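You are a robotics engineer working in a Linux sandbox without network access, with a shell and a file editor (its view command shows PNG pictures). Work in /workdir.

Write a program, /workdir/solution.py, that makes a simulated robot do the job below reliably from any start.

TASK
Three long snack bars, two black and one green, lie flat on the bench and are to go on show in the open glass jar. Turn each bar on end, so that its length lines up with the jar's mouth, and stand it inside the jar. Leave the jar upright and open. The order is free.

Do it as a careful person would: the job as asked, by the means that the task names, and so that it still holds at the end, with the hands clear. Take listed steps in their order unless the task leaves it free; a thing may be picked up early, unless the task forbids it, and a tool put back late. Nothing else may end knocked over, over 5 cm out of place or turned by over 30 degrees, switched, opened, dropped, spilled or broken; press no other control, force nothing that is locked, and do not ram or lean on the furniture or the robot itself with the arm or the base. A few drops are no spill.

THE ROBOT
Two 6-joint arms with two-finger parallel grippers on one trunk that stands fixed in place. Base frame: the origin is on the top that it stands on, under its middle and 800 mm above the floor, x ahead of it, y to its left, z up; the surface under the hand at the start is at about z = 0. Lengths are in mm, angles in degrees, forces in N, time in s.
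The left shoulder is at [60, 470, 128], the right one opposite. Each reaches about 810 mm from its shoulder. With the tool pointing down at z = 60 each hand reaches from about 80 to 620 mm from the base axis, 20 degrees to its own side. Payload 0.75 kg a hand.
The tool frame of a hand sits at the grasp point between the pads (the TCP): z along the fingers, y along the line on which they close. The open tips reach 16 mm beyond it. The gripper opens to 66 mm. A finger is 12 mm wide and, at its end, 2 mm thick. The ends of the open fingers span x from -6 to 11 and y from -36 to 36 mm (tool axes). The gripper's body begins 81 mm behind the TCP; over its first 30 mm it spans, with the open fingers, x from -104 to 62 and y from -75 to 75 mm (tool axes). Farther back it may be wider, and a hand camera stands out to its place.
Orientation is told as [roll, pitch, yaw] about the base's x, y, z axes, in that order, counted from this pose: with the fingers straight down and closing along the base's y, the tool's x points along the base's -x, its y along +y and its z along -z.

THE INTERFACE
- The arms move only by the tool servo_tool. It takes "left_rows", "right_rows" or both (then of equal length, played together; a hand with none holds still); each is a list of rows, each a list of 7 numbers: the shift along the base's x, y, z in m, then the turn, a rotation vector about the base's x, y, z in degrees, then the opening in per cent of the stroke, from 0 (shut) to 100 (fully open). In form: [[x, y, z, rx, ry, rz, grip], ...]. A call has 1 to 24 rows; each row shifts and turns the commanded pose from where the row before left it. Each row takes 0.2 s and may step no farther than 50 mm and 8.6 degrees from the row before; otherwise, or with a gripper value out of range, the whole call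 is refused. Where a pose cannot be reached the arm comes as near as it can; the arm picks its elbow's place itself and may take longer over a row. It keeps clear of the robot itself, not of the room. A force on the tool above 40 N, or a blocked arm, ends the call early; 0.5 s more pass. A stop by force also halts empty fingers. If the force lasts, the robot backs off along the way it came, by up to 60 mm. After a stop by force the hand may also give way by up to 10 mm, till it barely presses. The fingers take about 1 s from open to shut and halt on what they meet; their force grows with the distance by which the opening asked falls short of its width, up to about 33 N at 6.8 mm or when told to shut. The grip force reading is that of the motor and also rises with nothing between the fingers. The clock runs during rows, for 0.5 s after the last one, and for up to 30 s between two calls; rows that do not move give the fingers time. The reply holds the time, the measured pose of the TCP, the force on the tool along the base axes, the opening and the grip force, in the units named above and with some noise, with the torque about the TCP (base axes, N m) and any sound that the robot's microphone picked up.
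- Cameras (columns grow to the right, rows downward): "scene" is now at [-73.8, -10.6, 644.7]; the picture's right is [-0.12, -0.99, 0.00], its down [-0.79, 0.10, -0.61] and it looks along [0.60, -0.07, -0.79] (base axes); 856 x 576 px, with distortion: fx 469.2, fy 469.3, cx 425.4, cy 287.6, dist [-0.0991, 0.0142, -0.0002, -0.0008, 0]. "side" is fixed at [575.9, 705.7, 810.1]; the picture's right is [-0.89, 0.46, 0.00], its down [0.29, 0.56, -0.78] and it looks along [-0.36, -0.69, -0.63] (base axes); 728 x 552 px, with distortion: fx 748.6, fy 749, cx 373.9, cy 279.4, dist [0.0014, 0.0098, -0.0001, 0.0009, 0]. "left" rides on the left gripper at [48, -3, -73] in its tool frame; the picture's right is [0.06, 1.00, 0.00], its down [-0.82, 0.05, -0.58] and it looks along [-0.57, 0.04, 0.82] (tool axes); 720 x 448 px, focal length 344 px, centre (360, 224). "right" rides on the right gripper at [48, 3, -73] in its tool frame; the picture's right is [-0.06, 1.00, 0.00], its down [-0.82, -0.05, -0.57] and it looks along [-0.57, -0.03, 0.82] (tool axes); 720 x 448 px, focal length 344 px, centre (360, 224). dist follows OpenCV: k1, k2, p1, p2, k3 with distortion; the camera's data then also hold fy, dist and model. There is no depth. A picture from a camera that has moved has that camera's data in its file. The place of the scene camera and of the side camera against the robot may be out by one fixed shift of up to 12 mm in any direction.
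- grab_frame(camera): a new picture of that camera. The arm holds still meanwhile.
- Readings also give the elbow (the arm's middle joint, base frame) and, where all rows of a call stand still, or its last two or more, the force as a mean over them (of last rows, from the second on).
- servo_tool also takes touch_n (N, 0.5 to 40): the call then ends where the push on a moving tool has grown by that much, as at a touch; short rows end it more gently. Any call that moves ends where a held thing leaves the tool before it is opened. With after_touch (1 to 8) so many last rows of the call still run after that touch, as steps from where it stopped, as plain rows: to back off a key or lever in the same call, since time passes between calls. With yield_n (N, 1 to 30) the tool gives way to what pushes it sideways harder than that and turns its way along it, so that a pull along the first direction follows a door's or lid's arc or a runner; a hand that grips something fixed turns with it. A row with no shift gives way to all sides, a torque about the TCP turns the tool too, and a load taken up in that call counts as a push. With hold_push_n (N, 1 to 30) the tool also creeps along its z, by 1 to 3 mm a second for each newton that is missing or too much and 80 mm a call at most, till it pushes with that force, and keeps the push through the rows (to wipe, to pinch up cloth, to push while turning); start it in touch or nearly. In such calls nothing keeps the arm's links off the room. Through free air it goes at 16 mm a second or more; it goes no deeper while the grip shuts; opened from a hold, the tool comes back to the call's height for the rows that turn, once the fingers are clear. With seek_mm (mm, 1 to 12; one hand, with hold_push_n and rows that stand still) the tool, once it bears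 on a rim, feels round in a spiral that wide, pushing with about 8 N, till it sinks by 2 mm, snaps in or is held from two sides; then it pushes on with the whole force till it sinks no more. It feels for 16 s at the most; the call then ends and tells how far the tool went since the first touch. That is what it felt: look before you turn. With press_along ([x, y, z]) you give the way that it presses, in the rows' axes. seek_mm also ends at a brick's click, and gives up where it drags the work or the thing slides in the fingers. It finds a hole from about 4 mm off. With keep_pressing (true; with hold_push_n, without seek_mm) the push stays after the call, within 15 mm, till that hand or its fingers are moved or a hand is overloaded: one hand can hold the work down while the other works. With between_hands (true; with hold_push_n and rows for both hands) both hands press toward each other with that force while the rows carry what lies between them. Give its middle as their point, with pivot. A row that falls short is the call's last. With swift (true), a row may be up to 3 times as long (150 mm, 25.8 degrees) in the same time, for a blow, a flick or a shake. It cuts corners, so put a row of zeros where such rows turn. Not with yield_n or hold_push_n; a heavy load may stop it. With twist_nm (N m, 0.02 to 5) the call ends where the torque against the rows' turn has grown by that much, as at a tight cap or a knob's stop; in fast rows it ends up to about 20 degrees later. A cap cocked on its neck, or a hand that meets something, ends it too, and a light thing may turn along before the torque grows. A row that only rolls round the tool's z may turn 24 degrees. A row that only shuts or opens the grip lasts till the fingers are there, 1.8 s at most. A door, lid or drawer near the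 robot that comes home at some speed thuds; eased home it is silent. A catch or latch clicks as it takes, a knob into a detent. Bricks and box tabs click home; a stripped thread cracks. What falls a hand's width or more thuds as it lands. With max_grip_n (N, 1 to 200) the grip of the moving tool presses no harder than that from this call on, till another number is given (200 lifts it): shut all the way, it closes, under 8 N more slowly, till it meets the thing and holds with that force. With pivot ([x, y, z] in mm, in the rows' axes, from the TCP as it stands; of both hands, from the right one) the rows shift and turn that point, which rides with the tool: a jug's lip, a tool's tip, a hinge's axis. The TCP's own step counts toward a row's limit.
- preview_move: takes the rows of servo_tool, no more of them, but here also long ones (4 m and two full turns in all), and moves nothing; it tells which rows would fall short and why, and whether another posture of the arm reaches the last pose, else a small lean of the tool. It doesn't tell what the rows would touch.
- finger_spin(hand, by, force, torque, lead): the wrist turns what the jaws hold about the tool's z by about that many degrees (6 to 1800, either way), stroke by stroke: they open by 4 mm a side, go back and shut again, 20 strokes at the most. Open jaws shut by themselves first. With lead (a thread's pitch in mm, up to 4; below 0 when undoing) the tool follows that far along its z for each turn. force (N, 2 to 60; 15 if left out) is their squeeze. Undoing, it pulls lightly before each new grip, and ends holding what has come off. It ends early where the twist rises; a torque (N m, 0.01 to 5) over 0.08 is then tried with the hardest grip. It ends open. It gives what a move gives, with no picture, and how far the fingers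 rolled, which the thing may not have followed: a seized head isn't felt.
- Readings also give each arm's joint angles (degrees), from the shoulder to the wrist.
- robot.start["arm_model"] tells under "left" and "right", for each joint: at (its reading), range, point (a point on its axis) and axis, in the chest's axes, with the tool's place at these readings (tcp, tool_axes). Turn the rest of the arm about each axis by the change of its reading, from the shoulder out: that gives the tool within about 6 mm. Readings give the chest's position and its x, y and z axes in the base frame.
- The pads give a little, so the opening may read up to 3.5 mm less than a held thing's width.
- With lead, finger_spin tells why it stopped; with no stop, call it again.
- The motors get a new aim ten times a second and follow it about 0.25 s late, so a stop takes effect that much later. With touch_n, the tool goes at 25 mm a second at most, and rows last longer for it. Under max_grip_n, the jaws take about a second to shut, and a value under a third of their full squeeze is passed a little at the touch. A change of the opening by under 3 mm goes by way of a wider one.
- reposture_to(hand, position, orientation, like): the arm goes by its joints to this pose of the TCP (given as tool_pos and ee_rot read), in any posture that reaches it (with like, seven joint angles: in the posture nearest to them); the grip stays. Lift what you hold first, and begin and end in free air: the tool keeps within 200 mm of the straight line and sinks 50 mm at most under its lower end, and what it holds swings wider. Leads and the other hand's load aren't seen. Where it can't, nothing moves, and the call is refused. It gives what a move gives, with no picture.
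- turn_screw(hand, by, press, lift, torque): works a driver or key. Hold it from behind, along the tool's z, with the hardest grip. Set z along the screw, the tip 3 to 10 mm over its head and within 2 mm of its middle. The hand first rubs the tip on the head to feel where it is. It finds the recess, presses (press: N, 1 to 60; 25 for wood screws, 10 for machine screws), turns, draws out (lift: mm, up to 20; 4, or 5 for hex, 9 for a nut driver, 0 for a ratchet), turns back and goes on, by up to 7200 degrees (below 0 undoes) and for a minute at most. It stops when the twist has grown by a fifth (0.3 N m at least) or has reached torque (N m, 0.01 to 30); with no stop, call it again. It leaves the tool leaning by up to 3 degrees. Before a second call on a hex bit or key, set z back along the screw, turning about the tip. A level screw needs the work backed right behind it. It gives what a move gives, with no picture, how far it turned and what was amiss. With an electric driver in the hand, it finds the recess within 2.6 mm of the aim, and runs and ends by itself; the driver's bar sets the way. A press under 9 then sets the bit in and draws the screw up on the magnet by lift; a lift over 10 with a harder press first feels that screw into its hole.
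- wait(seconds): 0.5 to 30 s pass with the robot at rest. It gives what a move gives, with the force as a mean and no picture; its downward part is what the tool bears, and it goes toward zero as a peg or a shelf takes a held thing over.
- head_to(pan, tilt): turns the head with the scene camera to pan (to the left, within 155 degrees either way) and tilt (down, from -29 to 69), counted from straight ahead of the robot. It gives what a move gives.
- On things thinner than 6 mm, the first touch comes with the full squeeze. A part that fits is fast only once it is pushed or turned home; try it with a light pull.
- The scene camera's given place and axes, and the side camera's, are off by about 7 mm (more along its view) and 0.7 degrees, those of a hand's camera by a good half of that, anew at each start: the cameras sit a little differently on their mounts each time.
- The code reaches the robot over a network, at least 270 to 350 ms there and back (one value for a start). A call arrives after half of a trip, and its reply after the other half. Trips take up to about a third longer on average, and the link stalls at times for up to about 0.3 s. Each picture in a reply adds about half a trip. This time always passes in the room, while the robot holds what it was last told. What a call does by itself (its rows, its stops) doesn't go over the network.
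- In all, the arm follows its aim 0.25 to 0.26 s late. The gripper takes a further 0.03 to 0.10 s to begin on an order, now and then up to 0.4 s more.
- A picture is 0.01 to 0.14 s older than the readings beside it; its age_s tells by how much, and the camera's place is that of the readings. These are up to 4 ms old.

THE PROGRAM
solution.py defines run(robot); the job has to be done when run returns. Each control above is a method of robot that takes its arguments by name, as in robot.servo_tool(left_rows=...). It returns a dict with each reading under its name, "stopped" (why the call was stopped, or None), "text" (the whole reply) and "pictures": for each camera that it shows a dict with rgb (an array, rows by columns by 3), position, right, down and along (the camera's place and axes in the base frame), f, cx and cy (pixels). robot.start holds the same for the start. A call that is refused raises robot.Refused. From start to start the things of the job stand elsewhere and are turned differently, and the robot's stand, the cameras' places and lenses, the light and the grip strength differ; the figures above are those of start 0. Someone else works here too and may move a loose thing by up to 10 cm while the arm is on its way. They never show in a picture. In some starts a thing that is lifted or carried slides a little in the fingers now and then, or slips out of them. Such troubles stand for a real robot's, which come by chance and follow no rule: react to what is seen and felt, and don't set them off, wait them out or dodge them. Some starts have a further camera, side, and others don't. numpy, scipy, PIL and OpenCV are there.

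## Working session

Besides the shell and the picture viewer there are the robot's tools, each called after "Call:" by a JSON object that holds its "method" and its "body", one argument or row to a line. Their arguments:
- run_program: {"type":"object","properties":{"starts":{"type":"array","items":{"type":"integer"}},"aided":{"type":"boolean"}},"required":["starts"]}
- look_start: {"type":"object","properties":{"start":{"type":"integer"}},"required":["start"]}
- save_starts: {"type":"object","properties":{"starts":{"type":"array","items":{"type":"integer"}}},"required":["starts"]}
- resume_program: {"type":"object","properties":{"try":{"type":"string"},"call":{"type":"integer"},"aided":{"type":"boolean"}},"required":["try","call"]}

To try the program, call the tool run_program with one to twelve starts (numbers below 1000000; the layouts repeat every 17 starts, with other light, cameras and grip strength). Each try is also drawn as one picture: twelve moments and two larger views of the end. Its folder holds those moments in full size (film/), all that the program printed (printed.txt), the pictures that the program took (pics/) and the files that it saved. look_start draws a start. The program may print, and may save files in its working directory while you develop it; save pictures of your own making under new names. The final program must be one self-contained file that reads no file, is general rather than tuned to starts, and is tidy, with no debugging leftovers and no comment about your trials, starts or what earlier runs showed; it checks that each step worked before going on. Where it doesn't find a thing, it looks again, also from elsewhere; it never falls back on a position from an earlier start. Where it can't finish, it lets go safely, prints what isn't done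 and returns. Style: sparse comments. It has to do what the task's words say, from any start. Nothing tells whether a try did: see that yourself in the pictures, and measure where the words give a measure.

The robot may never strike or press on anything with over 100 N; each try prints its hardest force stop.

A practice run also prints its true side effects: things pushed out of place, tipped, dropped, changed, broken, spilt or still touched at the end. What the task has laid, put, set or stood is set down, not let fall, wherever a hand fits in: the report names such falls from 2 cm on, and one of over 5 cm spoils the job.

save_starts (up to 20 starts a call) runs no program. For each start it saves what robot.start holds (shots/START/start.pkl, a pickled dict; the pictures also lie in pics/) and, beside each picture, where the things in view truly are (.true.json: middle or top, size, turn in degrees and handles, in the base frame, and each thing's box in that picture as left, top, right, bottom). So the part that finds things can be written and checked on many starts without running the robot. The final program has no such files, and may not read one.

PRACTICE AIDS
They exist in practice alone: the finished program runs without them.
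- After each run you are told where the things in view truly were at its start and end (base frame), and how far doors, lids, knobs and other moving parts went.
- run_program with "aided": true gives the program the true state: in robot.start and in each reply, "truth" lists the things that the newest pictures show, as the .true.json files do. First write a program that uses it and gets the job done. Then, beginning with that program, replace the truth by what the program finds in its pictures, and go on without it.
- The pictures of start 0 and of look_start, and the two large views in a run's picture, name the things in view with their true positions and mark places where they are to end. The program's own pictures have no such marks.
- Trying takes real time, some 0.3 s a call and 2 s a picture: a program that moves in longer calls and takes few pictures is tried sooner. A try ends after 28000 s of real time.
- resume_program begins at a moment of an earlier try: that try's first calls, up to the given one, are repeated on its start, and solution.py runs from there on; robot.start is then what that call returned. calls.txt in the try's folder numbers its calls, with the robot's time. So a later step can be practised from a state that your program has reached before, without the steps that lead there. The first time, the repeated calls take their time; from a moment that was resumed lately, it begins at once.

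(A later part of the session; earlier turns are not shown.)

```bash
cd /workdir && sed -n 1,420p solution.py
```

```text
"""Stands three snack bars on end in a glass jar.

Each bar is pinched at one end with the hand leaning far back, which leaves it hanging upright once
the hand leans over the jar. A bar that can't be taken so is first laid or slid somewhere better.
Lengths are in mm, angles in degrees, places in the base frame unless said otherwise.
"""
import itertools
from collections import Counter, namedtuple
from contextlib import suppress

import cv2
import numpy as np
from scipy import ndimage, optimize
from scipy.sparse import csgraph
from scipy.spatial.transform import Rotation

WANTED = Counter(black=2, green=1)
OUTLINE = {'black': 0.85, 'green': 0.6}  # how well a bar's outline fits where all of it shows
BAR_HALF, BAR_WIDTH, BAR_MID = 62.5, 34.0, 10.0
PINCH_AT = 13 - BAR_HALF
JAR_OUT, JAR_IN, JAR_TOP, JAR_FLOOR = 50.0, 46.5, 164.0, 4.0
TIP = np.array([3.5, 0, 16.0])  # the hand's frame sits here in the tool frame, between the fingertips
STROKE = 66.0
SIGN = {'left': -1.0, 'right': 1.0}
EX, EY, UP = np.eye(3)

Bar = namedtuple('Bar', 'colour centre axes')


class Trouble(Exception):
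    """A step did not go as planned."""


def norm(v):
    return np.linalg.norm(v, axis=-1)


def unit(v):
    return v / np.maximum(norm(v), 1e-9)[..., None]


def turn(axis, deg):
    """Rotation matrices about axis 0, 1 or 2."""
    a = np.radians(deg)
    i, j = (axis + 1) % 3, (axis + 2) % 3
    m = np.zeros(np.shape(a) + (3, 3))
    m[..., axis, axis] = 1
    m[..., i, i] = m[..., j, j] = np.cos(a)
    m[..., j, i], m[..., i, j] = np.sin(a), -np.sin(a)
    return m


def heading(az):
    return turn(2, az)[..., 0]


def azimuth(v):
    return np.degrees(np.arctan2(v[..., 1], v[..., 0]))


def wrap(deg, period=360):
    return (deg + period / 2) % period - period / 2


def flat(p):
    return p * (1, 1, 0)


def rotvec(m):
    return Rotation.from_matrix(m).as_rotvec(degrees=True)


def place(points, origin, axes):
    """Points of a body frame in the base frame, for one pose or many."""
    return origin[..., None, :] + points @ np.swapaxes(axes, -1, -2)


def segment_distance(points, a, b):
    d = b - a
    t = np.clip(((points - a) * d).sum(-1) / (d * d).sum(-1), 0, 1)
    return norm(points - a - t[..., None] * d)


# ---------------------------------------------------------------- pictures

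class View:
    """A picture, as log brightness and colour, with its camera."""

    def __init__(self, picture, pos=None, axes=None):
        self.rgb = np.log(cv2.GaussianBlur(picture['rgb'].astype(np.float32), (0, 0), 0.7) + 8)
        overexposed = (picture['rgb'].max(2) > 253).mean() > 0.1
        self.dark = -(self.rgb.min(2) if overexposed else self.rgb.mean(2))
        self.tint = {'black': self.dark, 'green': self.rgb[..., 1] - self.rgb[..., 2]}
        self.pos = np.array(picture['position'], float) if pos is None else pos
        self.axes = np.array([picture[k] for k in ('right', 'down', 'along')]) if axes is None else axes
        self.focal = np.array([picture['f'], picture.get('fy', picture['f'])])
        self.centre = np.array([picture['cx'], picture['cy']]) - 0.5
        self.dist = picture.get('dist')

    def project(self, points):
        c = (points - self.pos) @ self.axes.T
        n = c[..., :2] / np.maximum(c[..., 2:], 1)
        if self.dist is not None:
            k1, k2, _, _, k3 = self.dist
            r2 = np.minimum((n * n).sum(-1, keepdims=True), 2.5)
            n = n * (1 + r2 * (k1 + r2 * (k2 + r2 * k3)))
        return n * self.focal + self.centre

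    def cover(self, points, grow=0):
        """Mask of the convex hull of points."""
        mask = np.zeros(self.dark.shape, np.uint8)
        hull = cv2.convexHull(np.clip(self.project(points), -5000, 5000).round().astype(np.int32))
        cv2.fillConvexPoly(mask, hull, 1)
        cv2.polylines(mask, [hull], True, 1, 1 + 2 * grow)
        return mask > 0

    def step(self, image, points, outward, reach=(1.2, 3.0)):
        """How much higher the image is inside an outline than outside; NaN where hidden."""
        at = self.project(points)
        d = unit(self.project(points + outward) - at)
        return sum(sample(image, at - r * d) - sample(image, at + r * d) for r in reach) / len(reach)


def burnt_out(picture):
    return (picture['rgb'].min(2) > 252).mean()


def sample(image, uv):
    grid = uv.astype(np.float32).reshape(-1, uv.shape[-2], 2)
    out = cv2.remap(image, grid, None, cv2.INTER_LINEAR, borderValue=(np.nan,) * 4)
    return out.reshape(uv.shape[:-1] + image.shape[2:])


def rate(step, full):
    """Mean of the steps along an outline, each counted as 1 at the most."""
    return np.nan_to_num(np.clip(step / full, -1, 1)).mean(-1)


def best_fit(score, start, span, tries=3000):
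    """The parameters within start +- span that score highest, and their score."""
    start, span = np.asarray(start, float), np.asarray(span, float)
    x = np.random.default_rng(0).uniform(-1, 1, (tries, len(start)))
    x[:tries // 2] *= 0.5
    first = np.concatenate([score(start + part * span) for part in np.array_split(x, tries // 1000)])
    found = optimize.differential_evolution(
        lambda p: -score(start + p.T * span), [(-1, 1)] * len(start), strategy='randtobest1bin',
        init=x[np.argsort(-first)[:80]], maxiter=50, tol=1e-4, recombination=0.9,
        seed=0, polish=False, vectorized=True, updating='deferred')
    return start + found.x * span, -found.fun


def disc(radius):
    return cv2.getStructuringElement(cv2.MORPH_ELLIPSE, (2 * int(radius) + 1,) * 2)


def mirrored(points):
    return np.concatenate([points, points * (1, -1, 1)])


def camera_mount(side):
    """Nominal place and axes of a hand's camera in the hand's frame."""
    s = SIGN[side]
    along = unit(np.array([-0.574, -0.0345 * s, 0.818]))
    down = unit(np.cross(along, [-0.06 * s, 0.998, 0]))
    return np.array([48, 3 * s, -73.4]) - TIP, np.array([np.cross(down, along), down, along])


def fit_mount(picture, side, opening):
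    """Where the camera really sits on the hand, from the outline of the fingertips."""
    corners = np.array([[13.5, 0, -25], [5.2, 0, 0], [-5, 0, 0], [-11, 1.8, -16]]) + opening / 2 * EY
    normals = [(1, 0, 0.3), (0, -1, 0.3), (-1, -1, 0)]
    points = mirrored(np.concatenate([np.linspace(a, b, 12)[1:-1] for a, b in zip(corners, corners[1:])]))
    outward = mirrored(np.repeat(normals, 10, 0))
    view = View(picture, *camera_mount(side))
    shift, score = best_fit(lambda x: rate(view.step(view.dark, points - x[:, None], outward), 1.2),
                            np.zeros(3), [11, 10, 13], 6000)
    return view.pos + shift, score


def fit_scene_camera(view):
    """The shift and yaw that make the arms' base plates fall on their outline in the picture."""
    corners = np.array([[-25, 412, 0], [18, 368, 0], [103, 368, 0], [162, 428, 5], [162, 490, 5]], float)
    points = mirrored(np.concatenate([np.linspace(a, b, 10)[1:-1] for a, b in zip(corners, corners[1:])]))
    outward = mirrored(np.repeat(np.cross(np.diff(corners, axis=0), UP), 8, 0)) / 50

    def score(x):
        seen = place(points - view.pos - x[:, None, :3], view.pos, turn(2, -x[:, 3]))
        return rate(view.step(view.dark, seen, outward), 1.2)
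    return best_fit(score, np.zeros(4), [35, 35, 30, 2], 8000)


# ---------------------------------------------------------------- bars

def bar_looks(r, g, b):
    """How much a log colour, less that of the background, is like each kind of bar."""
    return {'black': np.clip(-(r + g + b) / 1.5 - 0.4, 0, 1) * (r - b < 0.25) * (g - b < 0.25),
            'green': np.clip((g - b) / 0.2 - 0.3, 0, 1) * (r - g < 0.02) * (r - g > -0.1 - 0.3 * (g - b))}


def bar_sides(along):
    """Points on a lying bar's long edges and their outward directions, in its own frame."""
    half = np.interp(np.abs(along), [34, 44], [15.5, BAR_WIDTH / 2])
    return mirrored(np.stack([along, half, 0 * along], 1)), mirrored(np.tile(EY, (len(along), 1)))


def bar_ends(ends, inner):
    points = np.concatenate([np.linspace([61.3 * end, inner, 0], [61.3 * end, 16, 0], 5) for end in ends])
    return mirrored(points), mirrored(np.sign(points) * EX)


def rolled_sides(length, half, rise):
    """Like bar_sides, for a bar that rests rolled over; half and rise are given for its belly and its ends."""
    along = np.linspace(-length, length, 19)
    points = np.stack([along, *(np.interp(np.abs(along), [30, 44], pair) for pair in (half, rise))], 1)
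    return np.concatenate([points, points * (1, -1, -1)]), mirrored(np.tile(EY, (len(along), 1)))


# Outlines, as parts with their weights.
FROM_ABOVE = [(0.7, bar_sides(np.linspace(-59, 59, 16))), (0.3, bar_ends([-1, 1], 3))]
FROM_BEHIND = [(0.45, bar_sides(np.linspace(-40, 25, 10))), (0.45, bar_sides(np.linspace(-61.5, -44, 10))),
               (0.1, bar_ends([-1], 10))]
ROLLED = [[(1.0, rolled_sides(*shape))]
          for shape in ((40, (10.4, 4), (0, 0)), (58, (13, 9), (6, 14)), (58, (13, 9), (-6, -14)))]


def fit_bar(view, bar, span, parts, tries):
    """A bar's pose and how well it fits; span is for the shifts along and turns about its own x, y and z."""
    end_on = parts is FROM_BEHIND
    pivot = -BAR_HALF * EX * end_on

    def pose(x):
        axes = bar.axes @ turn(2, x[..., 5]) @ turn(1, x[..., 4]) @ turn(0, x[..., 3])
        return bar.centre + (pivot + x[..., :3]) @ bar.axes.T - axes @ pivot, axes

    def score(x):
        centre, axes = pose(x)

        def step(points, outward):
            return view.step(view.tint[bar.colour], place(points, centre, axes), place(outward, 0 * centre, axes))
        total = sum(weight * rate(step(*part), 0.6 if end_on else 0.8) for weight, part in parts)
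        if end_on:
            # Beyond the end, the long edges must have stopped.
            points, outward = bar_sides(np.linspace(-64, -70, 4))
            total -= 0.3 * rate(np.max([np.abs(step(points + k * outward, outward)) for k in (0, 1.5, 3)], 0), 0.6)
        return total
    x, quality = best_fit(score, np.zeros(6), span, tries)
    return Bar(bar.colour, *pose(x)), quality / OUTLINE[bar.colour]


def fit_droop(view, centre, axes):
    """By what angle a pinched bar's far end has swung from its place, from its outline seen end on."""
    background = np.array([[-32, y, z] for y in range(-8, 9, 2) for z in range(20, 30, 2)])
    background = np.median(sample(view.rgb, view.project(place(background, centre, axes))), 0)
    unlike = np.minimum(norm(view.rgb - background), 0.35)
    near_flanks = mirrored(np.linspace([-32, 16.3, 1], [-32, 11.7, 8], 8)), mirrored(np.tile([0, 0.84, 0.55], (8, 1)))
    far_back = np.linspace([32, -7, BAR_MID], [32, 7, BAR_MID], 8), np.tile(UP, (8, 1))

    def score(x):
        turned = axes @ turn(2, x[:, 5]) @ turn(1, x[:, 4]) @ turn(0, x[:, 3])
        middle = centre + (PINCH_AT * EX + x[:, :3]) @ axes.T - turned @ (PINCH_AT * EX)
        return sum(rate(view.step(unlike, place(points, middle, turned), place(outward, 0 * middle, turned)), 0.35)
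                   for points, outward in (near_flanks, far_back)) / 2
    x, quality = best_fit(score, np.zeros(6), [0, 2, 6, 8, 10, 8], 6000)
    return np.clip(-x[4], -4, 7) if quality > 0.5 else 0


# ---------------------------------------------------------------- jar

def ring(n):
    return heading(np.arange(n) * 360 / n)


def jar_points(jar):
    return np.concatenate([jar + JAR_OUT * ring(24) + z * UP for z in (0, JAR_TOP)])


def glass(step, full=0.03):
    """Like rate, for the faint edges of glass: strong edges belong to other things."""
    return rate(np.where(np.abs(step) < 0.25, step, 0), full)


def jar_silhouette(view, colourless, base):
    """How well the jar's silhouette fits at each of these places; round coloured things it doesn't count."""
    away = flat(base - view.pos)
    axes = turn(2, azimuth(away))
    edge = 90 + np.degrees(np.arcsin(np.clip(JAR_OUT / norm(away).mean(), 0, 0.3)))
    far, near = heading(np.linspace(-edge, edge, 14)), heading(np.linspace(edge, 360 - edge, 14))
    sides = mirrored(np.tile(heading(edge), (12, 1)))
    heights = np.r_[[JAR_TOP] * 14, [0] * 14, np.tile(np.linspace(8, JAR_TOP - 8, 12), 2)]
    outward = np.concatenate([far, near, sides])
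    points, within = (place(k * JAR_OUT * outward + heights[:, None] * UP, base, axes) for k in (1, 0.6))
    steps = view.step(view.dark, points, place(outward, 0 * base, axes), (1.2, 2.2))
    return glass(steps * sample(colourless, view.project(within)), 0.05)


def find_jar(view, last):
    """Where on the bench the jar's silhouette fits best, and how well; far from its last place it counts less."""
    colourless = (np.ptp(view.rgb - np.median(view.rgb, (0, 1)), axis=2) < 0.3).astype(np.float32)

    def score(x):
        return jar_silhouette(view, colourless, x) - (0 if last is None else 0.15 * (norm(x - last) > 130))
    ys = np.arange(-480, 481, 3.0)
    rows = [np.stack([x + 0 * ys, ys, 0 * ys], 1) for x in np.arange(60, 600, 3.0)]
    scores = np.concatenate([score(row) for row in rows])
    return best_fit(score, np.concatenate(rows)[scores.argmax()], [6, 6, 0], 1000)


def fit_rim(view, mouth, axes, span):
    """The middle of the jar's mouth in a picture from above it, and how well the rim fits."""
    outward = ring(60) @ axes.T

    def edge(x, radius, reach, full=0.03):
        return glass(view.step(view.dark, x[:, None] + radius * outward, outward, reach), full)

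    def rough(x):
        # A thin dark line with nothing outside it, and the wall's inner edge.
        outside = np.maximum(edge(x, JAR_OUT + 3.3, (1.2, 2.5)), -0.1)
        return (0.65 * edge(x, JAR_OUT - 0.3, (1.2, 2.5)) - 0.25 * edge(x, JAR_OUT - 1.5, (1.2,))
                - 0.6 * outside + 0.35 * edge(x, JAR_IN, (1.2,)))

    def fine(x):
        return 0.7 * edge(x, JAR_OUT - 0.3, (1.0,), 0.05) + 0.3 * edge(x, JAR_IN, (1.0,), 0.05)
    mouth, quality = best_fit(rough, mouth, [span, span, 0.85 * span], 1400 * span)
    return best_fit(fine, mouth, [3, 3, 5], 2000)[0], quality


def fit_lean(view, mouth):
    """How far the jar seems to lean, which is the arm's own error, and how well its floor fits."""
    def lean(x):
        return turn(0, x[..., 0]) @ turn(1, x[..., 1])

    def score(x):
        points = place(JAR_IN * ring(60) - (JAR_TOP - JAR_FLOOR) * UP, mouth, lean(x))
        return glass(-view.step(view.dark, points, ring(60)), 0.05)
    x, quality = best_fit(score, [0, 0], [9, 9])
    return lean(x), quality


def contents(view, mouth, axes):
    """The share of the jar's mouth that shows each colour, from above it."""
    inner = view.cover(place(0.9 * JAR_IN * ring(24), mouth, axes))
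    r, g, b = (view.rgb[inner] - np.median(view.rgb[inner], 0)).T
    return {colour: (look > 0.5).mean() for colour, look in bar_looks(r, g, b).items()}


# ---------------------------------------------------------------- the bench from above

CELL, CORNER = 2.0, np.array([-120.0, -760.0, 0])
GRID = CORNER + CELL * np.stack([*np.indices((420, 760)), np.zeros((420, 760))], -1)


def grown(mask, mm):
    return ndimage.distance_transform_edt(~mask) * CELL <= mm if mask.any() else mask


def opened(mask, mm):
    return grown(~grown(~mask, mm), mm)


def cell_of(points):
    cell = np.clip(((points - CORNER) / CELL)[..., :2].round().astype(int), 0, np.array(GRID.shape[:2]) - 1)
    return cell[..., 0], cell[..., 1]


def from_above(view, image, z=0):
    return sample(image.astype(np.float32), view.project(GRID + z * UP))


def even_cells(view, glassy=False):
    """Cells without an edge; in glassy parts of the picture only strong edges count."""
    slope = np.hypot(*np.gradient(cv2.GaussianBlur(view.rgb, (0, 0), 1.2), axis=(0, 1))).max(2)
    return from_above(view, slope - 0.05 * glassy) < 0.022


def open_bench(even):
    """The largest smooth stretch in front of the robot."""
    labels = ndimage.label(~grown(~even, 16))[0]
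    middle = labels[(np.abs(GRID[..., 0] - 300) < 220) & (np.abs(GRID[..., 1]) < 330) & (labels > 0)]
    if not middle.size:
        raise Trouble('the bench is not in view')
    return labels == np.bincount(middle).argmax()


def off_bench_colour(view, bench, z=0):
    """Log colour of each cell, less that of the bench around it."""
    def blur(a):
        small = cv2.resize(a.astype(np.float32), None, fx=0.25, fy=0.25, interpolation=cv2.INTER_AREA)
        return cv2.resize(cv2.GaussianBlur(small, (0, 0), 12), bench.shape[::-1])
    top = from_above(view, view.rgb, z)
    weight = np.repeat(bench[..., None], 3, -1) & np.isfinite(top)
    local = (blur(np.where(weight, top, 0)) + 1e-3 * np.nanmean(top[bench], 0)) / (blur(weight) + 1e-3)
    return np.nan_to_num(top - local)


def own_parts():
    """The arms' bases and the foot of the head's post, as convex footprints with heights."""
    parts = [(52 * ring(16), 12), (42 * ring(16), 45)]
    for y in (-470, 470):
        box = [[-135, y - 52, 0], [0, y - 52, 0], [0, y + 52, 0], [-135, y + 52, 0]]
        parts += [((60, y, 0) + 111 * heading(np.arange(22.5, 360, 45)), 8),
                  ((60, y, 0) + 66 * ring(16), 100), (np.array(box, float), 80)]
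    return parts


def own_mask(view, grow):
    return np.any([view.cover(np.concatenate([foot, foot + z * UP]), grow) for foot, z in own_parts()], 0)


def bar_points(bar):
    corners = np.array(list(itertools.product((-1, 1), repeat=3))) * (BAR_HALF, BAR_WIDTH / 2, BAR_MID)
    return place(corners, bar.centre, bar.axes)


def bar_outline(bar):
    return place(mirrored(np.linspace([-60, 15, 0], [60, 15, 0], 9)), bar.centre, bar.axes)


def bar_distance(points, bar):
    beyond = np.abs((points - bar.centre) @ bar.axes) - (BAR_HALF, BAR_WIDTH / 2, BAR_MID)
    return norm(np.maximum(beyond, 0)) + np.minimum(beyond.max(-1), 0)
```

```bash
cd /workdir && sed -n 420,850p solution.py
```

```text
    return norm(np.maximum(beyond, 0)) + np.minimum(beyond.max(-1), 0)


def bar_kernels():
    x, y = CELL * (np.indices((85, 85)) - 42)
    for az in range(0, 180, 6):
        u = heading(az)
        along, across = np.abs(x * u[0] + y * u[1]), np.abs(y * u[0] - x * u[1])
        inside = (along < 60) & (across < 15)
        sides = (along < 60) & (across > 21) & (across < 29)
        ends = (along > 67) & (along < 77) & (across < 17)
        yield az, (inside / inside.sum() - 0.6 * sides / sides.sum() - 0.4 * ends / ends.sum()).astype(np.float32)


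def find_bars(view, hidden):
    """All that looks like a bar lying on the bench, as (rating, bar), the best first."""
    bench = open_bench(even_cells(view))
    looks = bar_looks(*off_bench_colour(view, bench, BAR_MID).transpose(2, 0, 1))
    own = ~(from_above(view, own_mask(view, 2) | hidden, BAR_MID) < 0.5)
    near_bench = grown(bench, 30)
    found = []
    for colour, look in looks.items():
        look = np.where(own, 0, look).astype(np.float32)
        angles, match = zip(*[(az, cv2.filter2D(look, -1, kernel)) for az, kernel in bar_kernels()])
        which, match = np.argmax(match, 0), np.max(match, 0)
        match[(GRID[..., 0] < -70) | (GRID[..., 0] > 640) | ~grown(bench, 110)] = 0
        for _ in range(6):
            cell = np.unravel_index(match.argmax(), match.shape)
            if match[cell] < 0.4:
                break
            guess = Bar(colour, GRID[cell] + BAR_MID * UP, turn(2, angles[which[cell]]))
            bar, outline = fit_bar(view, guess, [6, 6, 0, 0, 0, 6], FROM_ABOVE, 1000)
            gap = bar_distance(GRID + BAR_MID * UP, bar)
            around = near_bench[(gap > 8) & (gap < 20)].mean()
            found.append(((match[cell] + outline + around) / 3, bar))
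            match[gap < 14] = 0
    return sorted(found, key=lambda f: -f[0])


def height_map(view, jar, bars, filled):
    """How high the other things may stand on each cell, given what they hide from the camera."""
    glassy = view.cover(jar_points(jar), 3)
    known = np.any([own_mask(view, 5), glassy & filled] + [view.cover(bar_points(b), 6) for b in bars], 0)
    even = even_cells(view, glassy)
    bench = open_bench(even)
    cleared = from_above(view, known) > 0.5
    bare = ndimage.binary_dilation(bench | cleared & grown(bench, 60), np.ones((3, 3)), 12, even | cleared)
    taken = opened(~grown(bare, 2), 5)

    def hides(mask, z):
        shadow = flat(view.pos) + (GRID - flat(view.pos)) * view.pos[2] / (view.pos[2] - z)
        return sample(mask.astype(np.float32), ((shadow - CORNER) / CELL)[..., 1::-1])

    # A tub's white wall hardly shows against the bench, but the coloured lid above it does.
    lids = hides(opened((np.ptp(off_bench_colour(view, bench), axis=2) > 0.3) & ~cleared, 25), 65) > 0.5
    heights = 75.0 * (lids & grown(taken, 20))
    limit = np.where(grown(lids, 60), 75, 120)
    limit[(GRID[..., 0] > 510) | (np.abs(GRID[..., 1]) > 640)] = 450
    standing = np.ones(heights.shape, bool)
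    for z in np.r_[0:125:5, 125:450:25]:
        standing &= ~(hides(taken, z) < 0.5) & (z < limit)
        heights[standing] = np.maximum(heights[standing], z + (5 if z < 125 else 25))
    heights[GRID[..., 0] < -70] = 0
    for foot, z in own_parts():
        corners = ((foot - CORNER) / CELL)[:, 1::-1].astype(np.int32)
        heights = np.maximum(heights, z * cv2.fillConvexPoly(np.zeros(heights.shape, np.uint8), corners, 1))
    return heights


# ---------------------------------------------------------------- arms and free space

DOWN = np.diag([-1.0, 1.0, -1.0])
FLANGE = np.array([[0, 0, 1.0], [0, 1, 0], [-1, 0, 0]])
WRIST_TO_TIP = TIP + 200 * UP
LOW = np.array([-125, -70, 27, -167, 16, -167.0])
HIGH = np.array([125, 65, 170, 167, 119, 167.0])
HOME = np.array([0, -18, 86, 0, 112, 0.0])

Poses = namedtuple('Poses', 'pos axes')


def shoulder(side):
    return np.array([60, -470 * SIGN[side], 128.0])


def forward(side, q):
    """The hand's place and axes, the elbow and the wrist for these joint angles."""
    s = SIGN[side]
    upper = turn(2, s * q[..., 0]) @ turn(1, q[..., 1])
    fore = upper @ turn(1, q[..., 2] - 90)
    elbow = shoulder(side) + upper @ (60, 0, 300)
    wrist = elbow + 300 * fore[..., 0]
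    axes = fore @ turn(0, s * q[..., 3]) @ turn(1, q[..., 4]) @ turn(0, s * q[..., 5]) @ FLANGE
    return wrist + axes @ WRIST_TO_TIP, axes, elbow, wrist


def inverse(side, pos, axes):
    """Joint angles with the wrist bent down; out of reach they lie outside LOW and HIGH."""
    s, upper, kink = SIGN[side], np.hypot(60, 300), np.arctan2(60, 300)
    wrist = pos - axes @ WRIST_TO_TIP - shoulder(side)
    bend = np.arccos(np.clip((norm(wrist) ** 2 - upper ** 2 - 300 ** 2) / (600 * upper), -1, 1))
    lift = (np.arctan2(norm(flat(wrist)), wrist[..., 2]) - kink
            - np.arctan2(300 * np.sin(bend), upper + 300 * np.cos(bend)))
    fore = turn(2, azimuth(wrist)) @ turn(1, np.degrees(lift + bend + kink) - 90)
    m = np.swapaxes(fore, -1, -2) @ axes @ FLANGE.T
    return np.degrees(np.stack([
        s * np.radians(azimuth(wrist)), lift, bend + kink, s * np.arctan2(m[..., 1, 0], -m[..., 2, 0]),
        np.arccos(np.clip(m[..., 0, 0], -1, 1)), s * np.arctan2(m[..., 0, 1], m[..., 0, 2])], -1))


def slack(q):
    return np.minimum(q - LOW, HIGH - q).min(-1)


def hand_axes(tilt, roll=0, lean=0):
    """Fingers down, then tilted to point ahead along x, closing along y."""
    return turn(0, lean) @ turn(1, -tilt) @ DOWN @ turn(2, roll)


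def placed(poses, origin, axes):
    return Poses(place(poses.pos, origin, axes), axes[..., None, :, :] @ poses.axes)


def hand_spheres(opening, load):
    """Rows of x, y, z and radius in the hand's frame; load is the pose there of a held bar."""
    rows = []
    for depth in (3, 12, 24, 40, 58, 78):
        r = min(1.5 + 0.24 * depth, 17)
        rows += [(a * (5 + 0.33 * depth - r), b * (opening / 2 + r), -depth, r) for a in (-1, 1) for b in (-1, 1)]
    rows += [(x, y, -112, 22) for x in (-14, 10) for y in (-56, -19, 19, 56)]
    rows += [(42, -8, -102, 18), (42, 8, -102, 18), (-82, 0, -122, 27), (-50, 0, -130, 27), (-55, 0, -160, 27)]
    rows += [(0, 0, z, 40) for z in (-150, -185, -216)]
    if load is not None:
        rows += [(*(load.pos + load.axes @ (x, y, 0)), 10) for x in np.linspace(-53, 53, 6) for y in (-8, 8)]
    return np.array(rows)


def arm_spheres(side, q, hand):
    pos, axes, elbow, wrist = forward(side, q)
    t = np.linspace(0, 1, 8)[:, None]
    links = [a[..., None, :] + t * (b - a)[..., None, :] for a, b in ((wrist, elbow), (elbow, shoulder(side)))]
    centres = np.concatenate([place(hand[:, :3], pos, axes), links[0][..., 1:, :], links[1][..., :5, :]], -2)
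    return centres, np.r_[hand[:, 3], [38] * 12], elbow, wrist


class Room:
    """What the arms have to keep clear of."""
    LEVELS = np.array([10, 25, 50, 75, 100, 125, 170, 450])

    def __init__(self, heights, jar=None, bars=()):
        self.jar, self.bars = jar, list(bars)
        below = np.r_[0, self.LEVELS[:-1]]
        layers = [cv2.distanceTransform((heights <= z).astype(np.uint8), cv2.DIST_L2, 5) for z in below]
        self.gaps = CELL * np.minimum(np.stack(layers, -1), 500)

    def distance(self, points, without=()):
        x, z = points[..., 0], points[..., 2]
        found = [np.hypot(self.gaps[cell_of(points)], np.maximum(z[..., None] - self.LEVELS, 0)).min(-1),
                 np.hypot(np.maximum(525 - x, 0), np.maximum(270 - z, 0)),  # shelf and scale display
                 segment_distance(points, np.zeros(3), np.array([-110, 0, 620])) - 30]  # the head's post
        if self.jar is not None and not any(self.jar is thing for thing in without):
            found.append(np.hypot(np.maximum(norm(flat(points - self.jar)) - JAR_OUT, 0), np.maximum(z - JAR_TOP, 0)))
        found += [bar_distance(points, bar) for bar in self.bars if not any(bar is thing for thing in without)]
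        return np.min(found, 0)

    def clearance(self, side, q, opening=STROKE, load=None, without=(), bench=False):
        """The least gap round an arm, with the other one at home."""
        hand = hand_spheres(opening, load)
        centres, radii, elbow, wrist = arm_spheres(side, q, hand)
        other = forward('left' if side == 'right' else 'right', HOME)
        gaps = np.minimum(self.distance(centres, without), segment_distance(centres, other[0], other[3]) - 115)
        gaps = np.minimum(gaps, segment_distance(centres, other[2], other[3]) - 60)
        if bench:
            gaps = np.minimum(gaps, centres[..., 2])
        outer = np.flatnonzero(hand[:, 2] > -140)
        elbow, wrist = elbow[..., None, :], wrist[..., None, :]
        own = np.minimum(segment_distance(centres[..., outer, :], shoulder(side), elbow) - 45,
                         segment_distance(centres[..., outer, :], elbow, (wrist * 3 + elbow) / 4) - 15)
        foot = segment_distance(centres[..., outer, :], flat(shoulder(side)), shoulder(side) - 40 * UP) - 108
        return np.minimum((gaps - radii).min(-1), np.minimum(3 * (own - radii[outer]), foot - radii[outer]).min(-1))

    def margin(self, side, poses, need, **options):
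        """For runs of poses: how much room is to spare, in mm of gap or degrees of joint travel."""
        q = inverse(side, *poses)
        margin = np.array(slack(q).min(-1))
        margin[np.abs(np.diff(q, axis=-2)).max((-1, -2), initial=0) > 90] = -1
        ok = margin > 0
        if ok.any():
            margin[ok] = np.minimum(margin[ok], (self.clearance(side, q[ok], **options) - need).min(-1))
        return margin

    def route(self, side, start, goal, **options):
        """Joint waypoints of a short free way."""
        def gaps(q):
            return self.clearance(side, q, bench=True, **options)
        ends = gaps(np.array([start, goal]))
        weights = np.array([1, 1, 1, 0.4, 0.6, 0.25])

        def free(q):
            off = [norm((q - end) * weights) for end in (start, goal)]
            need = np.minimum(wish, np.minimum(ends[0] - 1 + 0.5 * off[0], ends[1] - 1 + 0.5 * off[1]))
            return gaps(q) >= need
        rng = np.random.default_rng(0)
        for wish, spread in ((50, 12), (35, 22), (20, 35)):
            nodes = start + rng.random((300, 1)) * (goal - start) + rng.normal(0, spread, (300, 6))
            nodes = np.clip(nodes, LOW, HIGH)
            nodes = np.concatenate([[start, goal], nodes[free(nodes)][:80]])
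            cost = norm((nodes[:, None] - nodes) * weights) + 6
            for _ in range(250):
                before = csgraph.dijkstra(cost, indices=1, return_predecessors=True)[1]
                if before[0] < 0:
                    break
                way = [0]
                while way[-1] != 1:
                    way.append(before[way[-1]])
                blocked = [(a, b) for a, b in zip(way, way[1:])
                           if not free(np.linspace(nodes[a], nodes[b], int(cost[a, b] / 1.5))).all()]
                if not blocked:
                    return nodes[way]
                for a, b in blocked:
                    cost[a, b] = cost[b, a] = 0
        raise Trouble(f'no free way for the {side} arm')


# ---------------------------------------------------------------- grasps, in the frame of the bar or jar

class Grasp:
    """The hand's poses on its way to a lying bar: high, looking, above and gripping; shut, it touches its back."""

    def __init__(self, along, tilt, lean=0, opening=STROKE, end_on=False):
        axes = hand_axes(tilt, 0, lean)
        height = 1 + 5 * np.sin(np.radians(abs(tilt))) + opening / 2 * np.sin(np.radians(abs(lean)))
        grip = np.array([along, 0, (8 if end_on else height) + (-BAR_MID if opening else BAR_MID)])
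        above = grip + (22 if end_on else 38) * turn(0, lean) @ UP
        if end_on:
            look = np.array([-BAR_HALF - 28, 0, 45])
        else:
            look = -axes @ (camera_mount('left')[0] * (1, 0, 1) + 185 * turn(1, -27) @ UP)
        high = look + 80 * (UP if end_on else -axes @ UP)
        self.poses = Poses(np.array([high, look, above, grip]), np.array([axes] * 4))
        self.load = Poses(-grip @ axes, axes.T)
        self.along, self.tilt, self.opening, self.end_on = along, tilt, opening, end_on
        self.cost = abs(along) / 12 + abs(tilt + 5) / 8 + abs(lean) / 2 + (STROKE - opening) / 4

    def level(self):
        """The same hold without a lean, as the bar sits once it is lifted."""
        return Grasp(self.along, self.tilt, 0, 56, self.end_on)

    def through(self, points, centre, axes):
        return placed(Poses(np.array(points), np.array([self.poses.axes[0]] * len(points))), centre, axes)

    def margin_down(self, room, side, centre, axes, bar):
        high, look, above, grip = self.poses.pos
        to_look = self.through([high, (high + look) / 2, look], centre, axes)
        to_grip = self.through([(look + above) / 2, above, grip], centre, axes)
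        return np.minimum(room.margin(side, to_look, np.array([16, 16, 14]), without=[bar]),
                          room.margin(side, to_grip, np.array([6, 4, 3]), opening=self.opening, without=[bar]))

    def margin_up(self, room, side, centre, axes, bar):
        way = self.through(self.poses.pos[3] + np.outer([0, 50, 110], UP), centre, axes)
        if not self.opening:
            return room.margin(side, way, 5, opening=0, without=[bar])
        return room.margin(side, way, np.array([-99, -99, 8]), opening=BAR_WIDTH, load=self.load, without=[bar])

    def margin(self, *where):
        return np.minimum(self.margin_down(*where), self.margin_up(*where))

    def way_out(self, room, side, centre, axes):
        """The small shift that gives the hand and the gripped bar the most room."""
        shifts = 16 * ring(12) + 10 * UP
        q = inverse(side, *self.through(self.poses.pos[3] + shifts, centre, axes))
        return axes @ shifts[room.clearance(side, q, BAR_WIDTH, self.load).argmax()]


PINCH = Grasp(PINCH_AT, 54, end_on=True)
LIFTS = [Grasp(along, tilt, lean, opening) for along, tilt, lean, opening in itertools.product(
    (0, -22, 22, -42, 42), (-5, -25, 15, 32, -40), (0, -15, 15), (STROKE, 52)) if not lean or abs(along) < 30]
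DRAGS = [Grasp(along, tilt, lean, 0) for along, tilt, lean in itertools.product(
    (0, -24, 24), (-5, -30, 20, 40), (0, -15, 15, -28, 28))]

# Per bar: the fingertips' offset along the stack, their height over the mouth and the hand's tilt.
SLOTS = [[(6, 135, 36), (18, 50, 33), (26, 5, 30), (34, -38, 30)],
         [(-10, 135, 36), (-8, 70, 35), (8, 10, 30), (18, -28, 30)],
         [(-22, 135, 36), (-22, 60, 35), (-12, 15, 30), (-3, -17, 27)]]
STEEP = (0, 6, 12, 18)
AZIMUTHS = np.arange(0, 360, 10.0)


def way_in(count, extra, droop=0):
    """The hand's poses from looking at the jar to letting go; extra tilt helps at long reach."""
    rows = np.array(SLOTS[count], float)
    rows += np.outer([1, 0.4, 0, 0], [-110 * np.radians(extra), 0, extra])
    rows += np.outer(np.maximum(droop, [0, 0, droop, droop]), [0, 1.2 * (droop > 0), 1])
    look = (-235 * np.tan(np.radians(14 + extra)), 150, 34 + extra)
    rows = np.vstack([look, rows])
    return Poses(rows[:, :1] * EX + rows[:, 1:2] * UP, hand_axes(rows[:, 2], 180))


def way_in_margin(room, side, az, count, extra):
    poses = placed(way_in(count, extra), room.jar + JAR_TOP * UP, turn(2, az))
    return room.margin(side, poses, 20, opening=BAR_WIDTH, without=[room.jar])


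def overview():
    """The hand's pose for a look at the bench round the origin."""
    axes = hand_axes(-15)
    return Poses(-(camera_mount('left')[0] * (1, 0, 1) + 340 * turn(1, -22) @ UP)[None] @ axes.T, axes[None])


def staging_spots():
    x, y, az = np.meshgrid(np.arange(130, 471, 40.0), np.arange(-400, 401, 40.0), np.arange(0, 360, 15.0))
    return np.stack([x, y, BAR_MID + 0 * x], -1).reshape(-1, 3), turn(2, az.ravel())


def flipped(bar):
    return bar.axes @ turn(2, np.array([0, 180]))


# ---------------------------------------------------------------- moving

class Arm:
    """One arm, moved and read in the frame between its fingertips."""

    def __init__(self, robot, side):
        self.robot, self.side = robot, side
        self.mount, self.mount_quality = camera_mount(side)[0], 0.55
        self.lean, self.lean_quality = np.eye(3), 0.4  # how the jar seems to lean when this arm is over it
        self.grasp = self.bar = None
        self.read(robot.start)
        self.opening = min(self.width, STROKE)

    def read(self, reply):
        self.axes = Rotation.from_euler('xyz', reply[f'{self.side}_ee_rot'], degrees=True).as_matrix() @ DOWN
        self.pos = reply[f'{self.side}_tool_pos'] + self.axes @ TIP
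        self.joints = np.delete(reply[f'{self.side}_joint angles'], 2)
        self.width = reply[f'{self.side}_gripper_width']
        if self.grasp and not self.holds(self.grasp):
            self.grasp = None

    def holds(self, grasp):
        return self.opening == 0 and (BAR_WIDTH - 6 if grasp.end_on else BAR_MID) < self.width < BAR_WIDTH + 6

    def check_hold(self):
        if not self.grasp:
            raise Trouble(f'the {self.bar.colour} bar has slipped out')

    def send(self, steps, **options):
        rows = [[*map(float, step), 100 * self.opening / STROKE] for step in steps]
        for i in range(0, len(rows), 24):
            reply = self.robot.servo_tool(**{f'{self.side}_rows': rows[i:i + 24]}, **options)
            self.read(reply)
            if reply['stopped']:
                if 'touch_n' in options:
                    return
                raise Trouble(f"the {self.side} arm stopped: {reply['stopped']}")

    def follow(self, pos, axes, step, **options):
        """Goes from the measured pose through closely spaced poses, step mm a row at the most."""
        tcp = pos - axes @ TIP
        turns = norm(rotvec(axes[1:] @ np.swapaxes(axes[:-1], 1, 2)))
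        done = np.r_[0, np.cumsum(np.maximum(norm(np.diff(tcp, axis=0)) / step, turns / min(step / 3, 6.5)))]
        marks = np.searchsorted(done, np.linspace(0, done[-1], int(done[-1]) + 2)[1:-1])
        tcp = np.vstack([self.pos - self.axes @ TIP, tcp[marks], tcp[-1]])
        axes = np.concatenate([[self.axes], axes[marks], axes[-1:]])
        self.send(np.hstack([np.diff(tcp, axis=0) / 1000, rotvec(axes[1:] @ np.swapaxes(axes[:-1], 1, 2))]), **options)

    def go(self, pos, axes=None, step=25, **options):
        t = np.linspace(0, 1, 400)[:, None]
        spin = np.zeros(3) if axes is None else rotvec(axes @ self.axes.T)
        self.follow(self.pos + t * (pos - self.pos),
                    Rotation.from_rotvec(t * spin, degrees=True).as_matrix() @ self.axes, step, **options)

    def settle(self, pos, axes, within, step=12):
        """Goes to a pose and takes up what the soft joints leave over."""
        for _ in range(4):
            self.go(pos, axes, step)
            if norm(pos - self.pos) < within and norm(rotvec(axes @ self.axes.T)) < 2.5:
                return
        if norm(pos - self.pos) > within + 6:
            raise Trouble(f'the {self.side} arm does not get where it should')

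    def touch_down(self, pos, axes, beyond):
        """Sinks to a pose and a little farther, unless it meets something first."""
        self.go(pos + 28 * UP, axes, 8)
        self.go(pos - beyond * UP, axes, 2, touch_n=6)
        if self.pos[2] > pos[2] + 4:  # friction in the joints can pass for a light touch
            self.go(pos - beyond * UP, axes, 2, touch_n=15)

    def travel(self, room, goal):
        load = self.grasp and self.grasp.load
        way = room.route(self.side, self.joints, goal, opening=self.width, load=load)
        q = np.concatenate([np.linspace(a, b, 400) for a, b in zip(way, way[1:])])
        self.follow(*forward(self.side, q)[:2], 36)

    def grip(self, opening):
        self.opening = opening
        self.send([np.zeros(6)], max_grip_n=18)

    def let_go(self):
        """Opens just wider than a bar. Fingers that meet the jar would lift it, so they ease off and rise."""
        for _ in range(4):
            self.grip(BAR_WIDTH + 5)
            if self.width > self.opening - 0.7:
                return
            with suppress(Trouble):  # the move ends early if the bar's tip is caught and slides out
                self.grip(self.width - 3.5)
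                self.settle(self.pos + 11 * UP, self.axes, 5, 6)

    def look(self):
        # The exposure varies from picture to picture, and glass vanishes where the bench burns out.
        pictures = []
        while len(pictures) < 5 and min(map(burnt_out, pictures), default=1) > 0.1:
            pictures.append(self.robot.grab_frame(camera=self.side)['pictures'][self.side])
        picture = min(pictures, key=burnt_out)
        if self.width > 60:
            mount, quality = fit_mount(picture, self.side, self.width)
            if quality > self.mount_quality:
                self.mount, self.mount_quality = mount, quality
        return View(picture, self.pos + self.axes @ self.mount, camera_mount(self.side)[1] @ self.axes.T)

    def sight_jar(self, view, mouth, span):
        """Where the hand's camera has the jar's mouth."""
        mouth, quality = fit_rim(view, mouth, self.lean, span)
        if quality < 0.3:
            raise Trouble('the jar is not seen where it was')
        lean, quality = fit_lean(view, mouth)
        if quality > self.lean_quality:
            self.lean, self.lean_quality = lean, quality
        return mouth

    def aim(self, way, i, mouth):
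```

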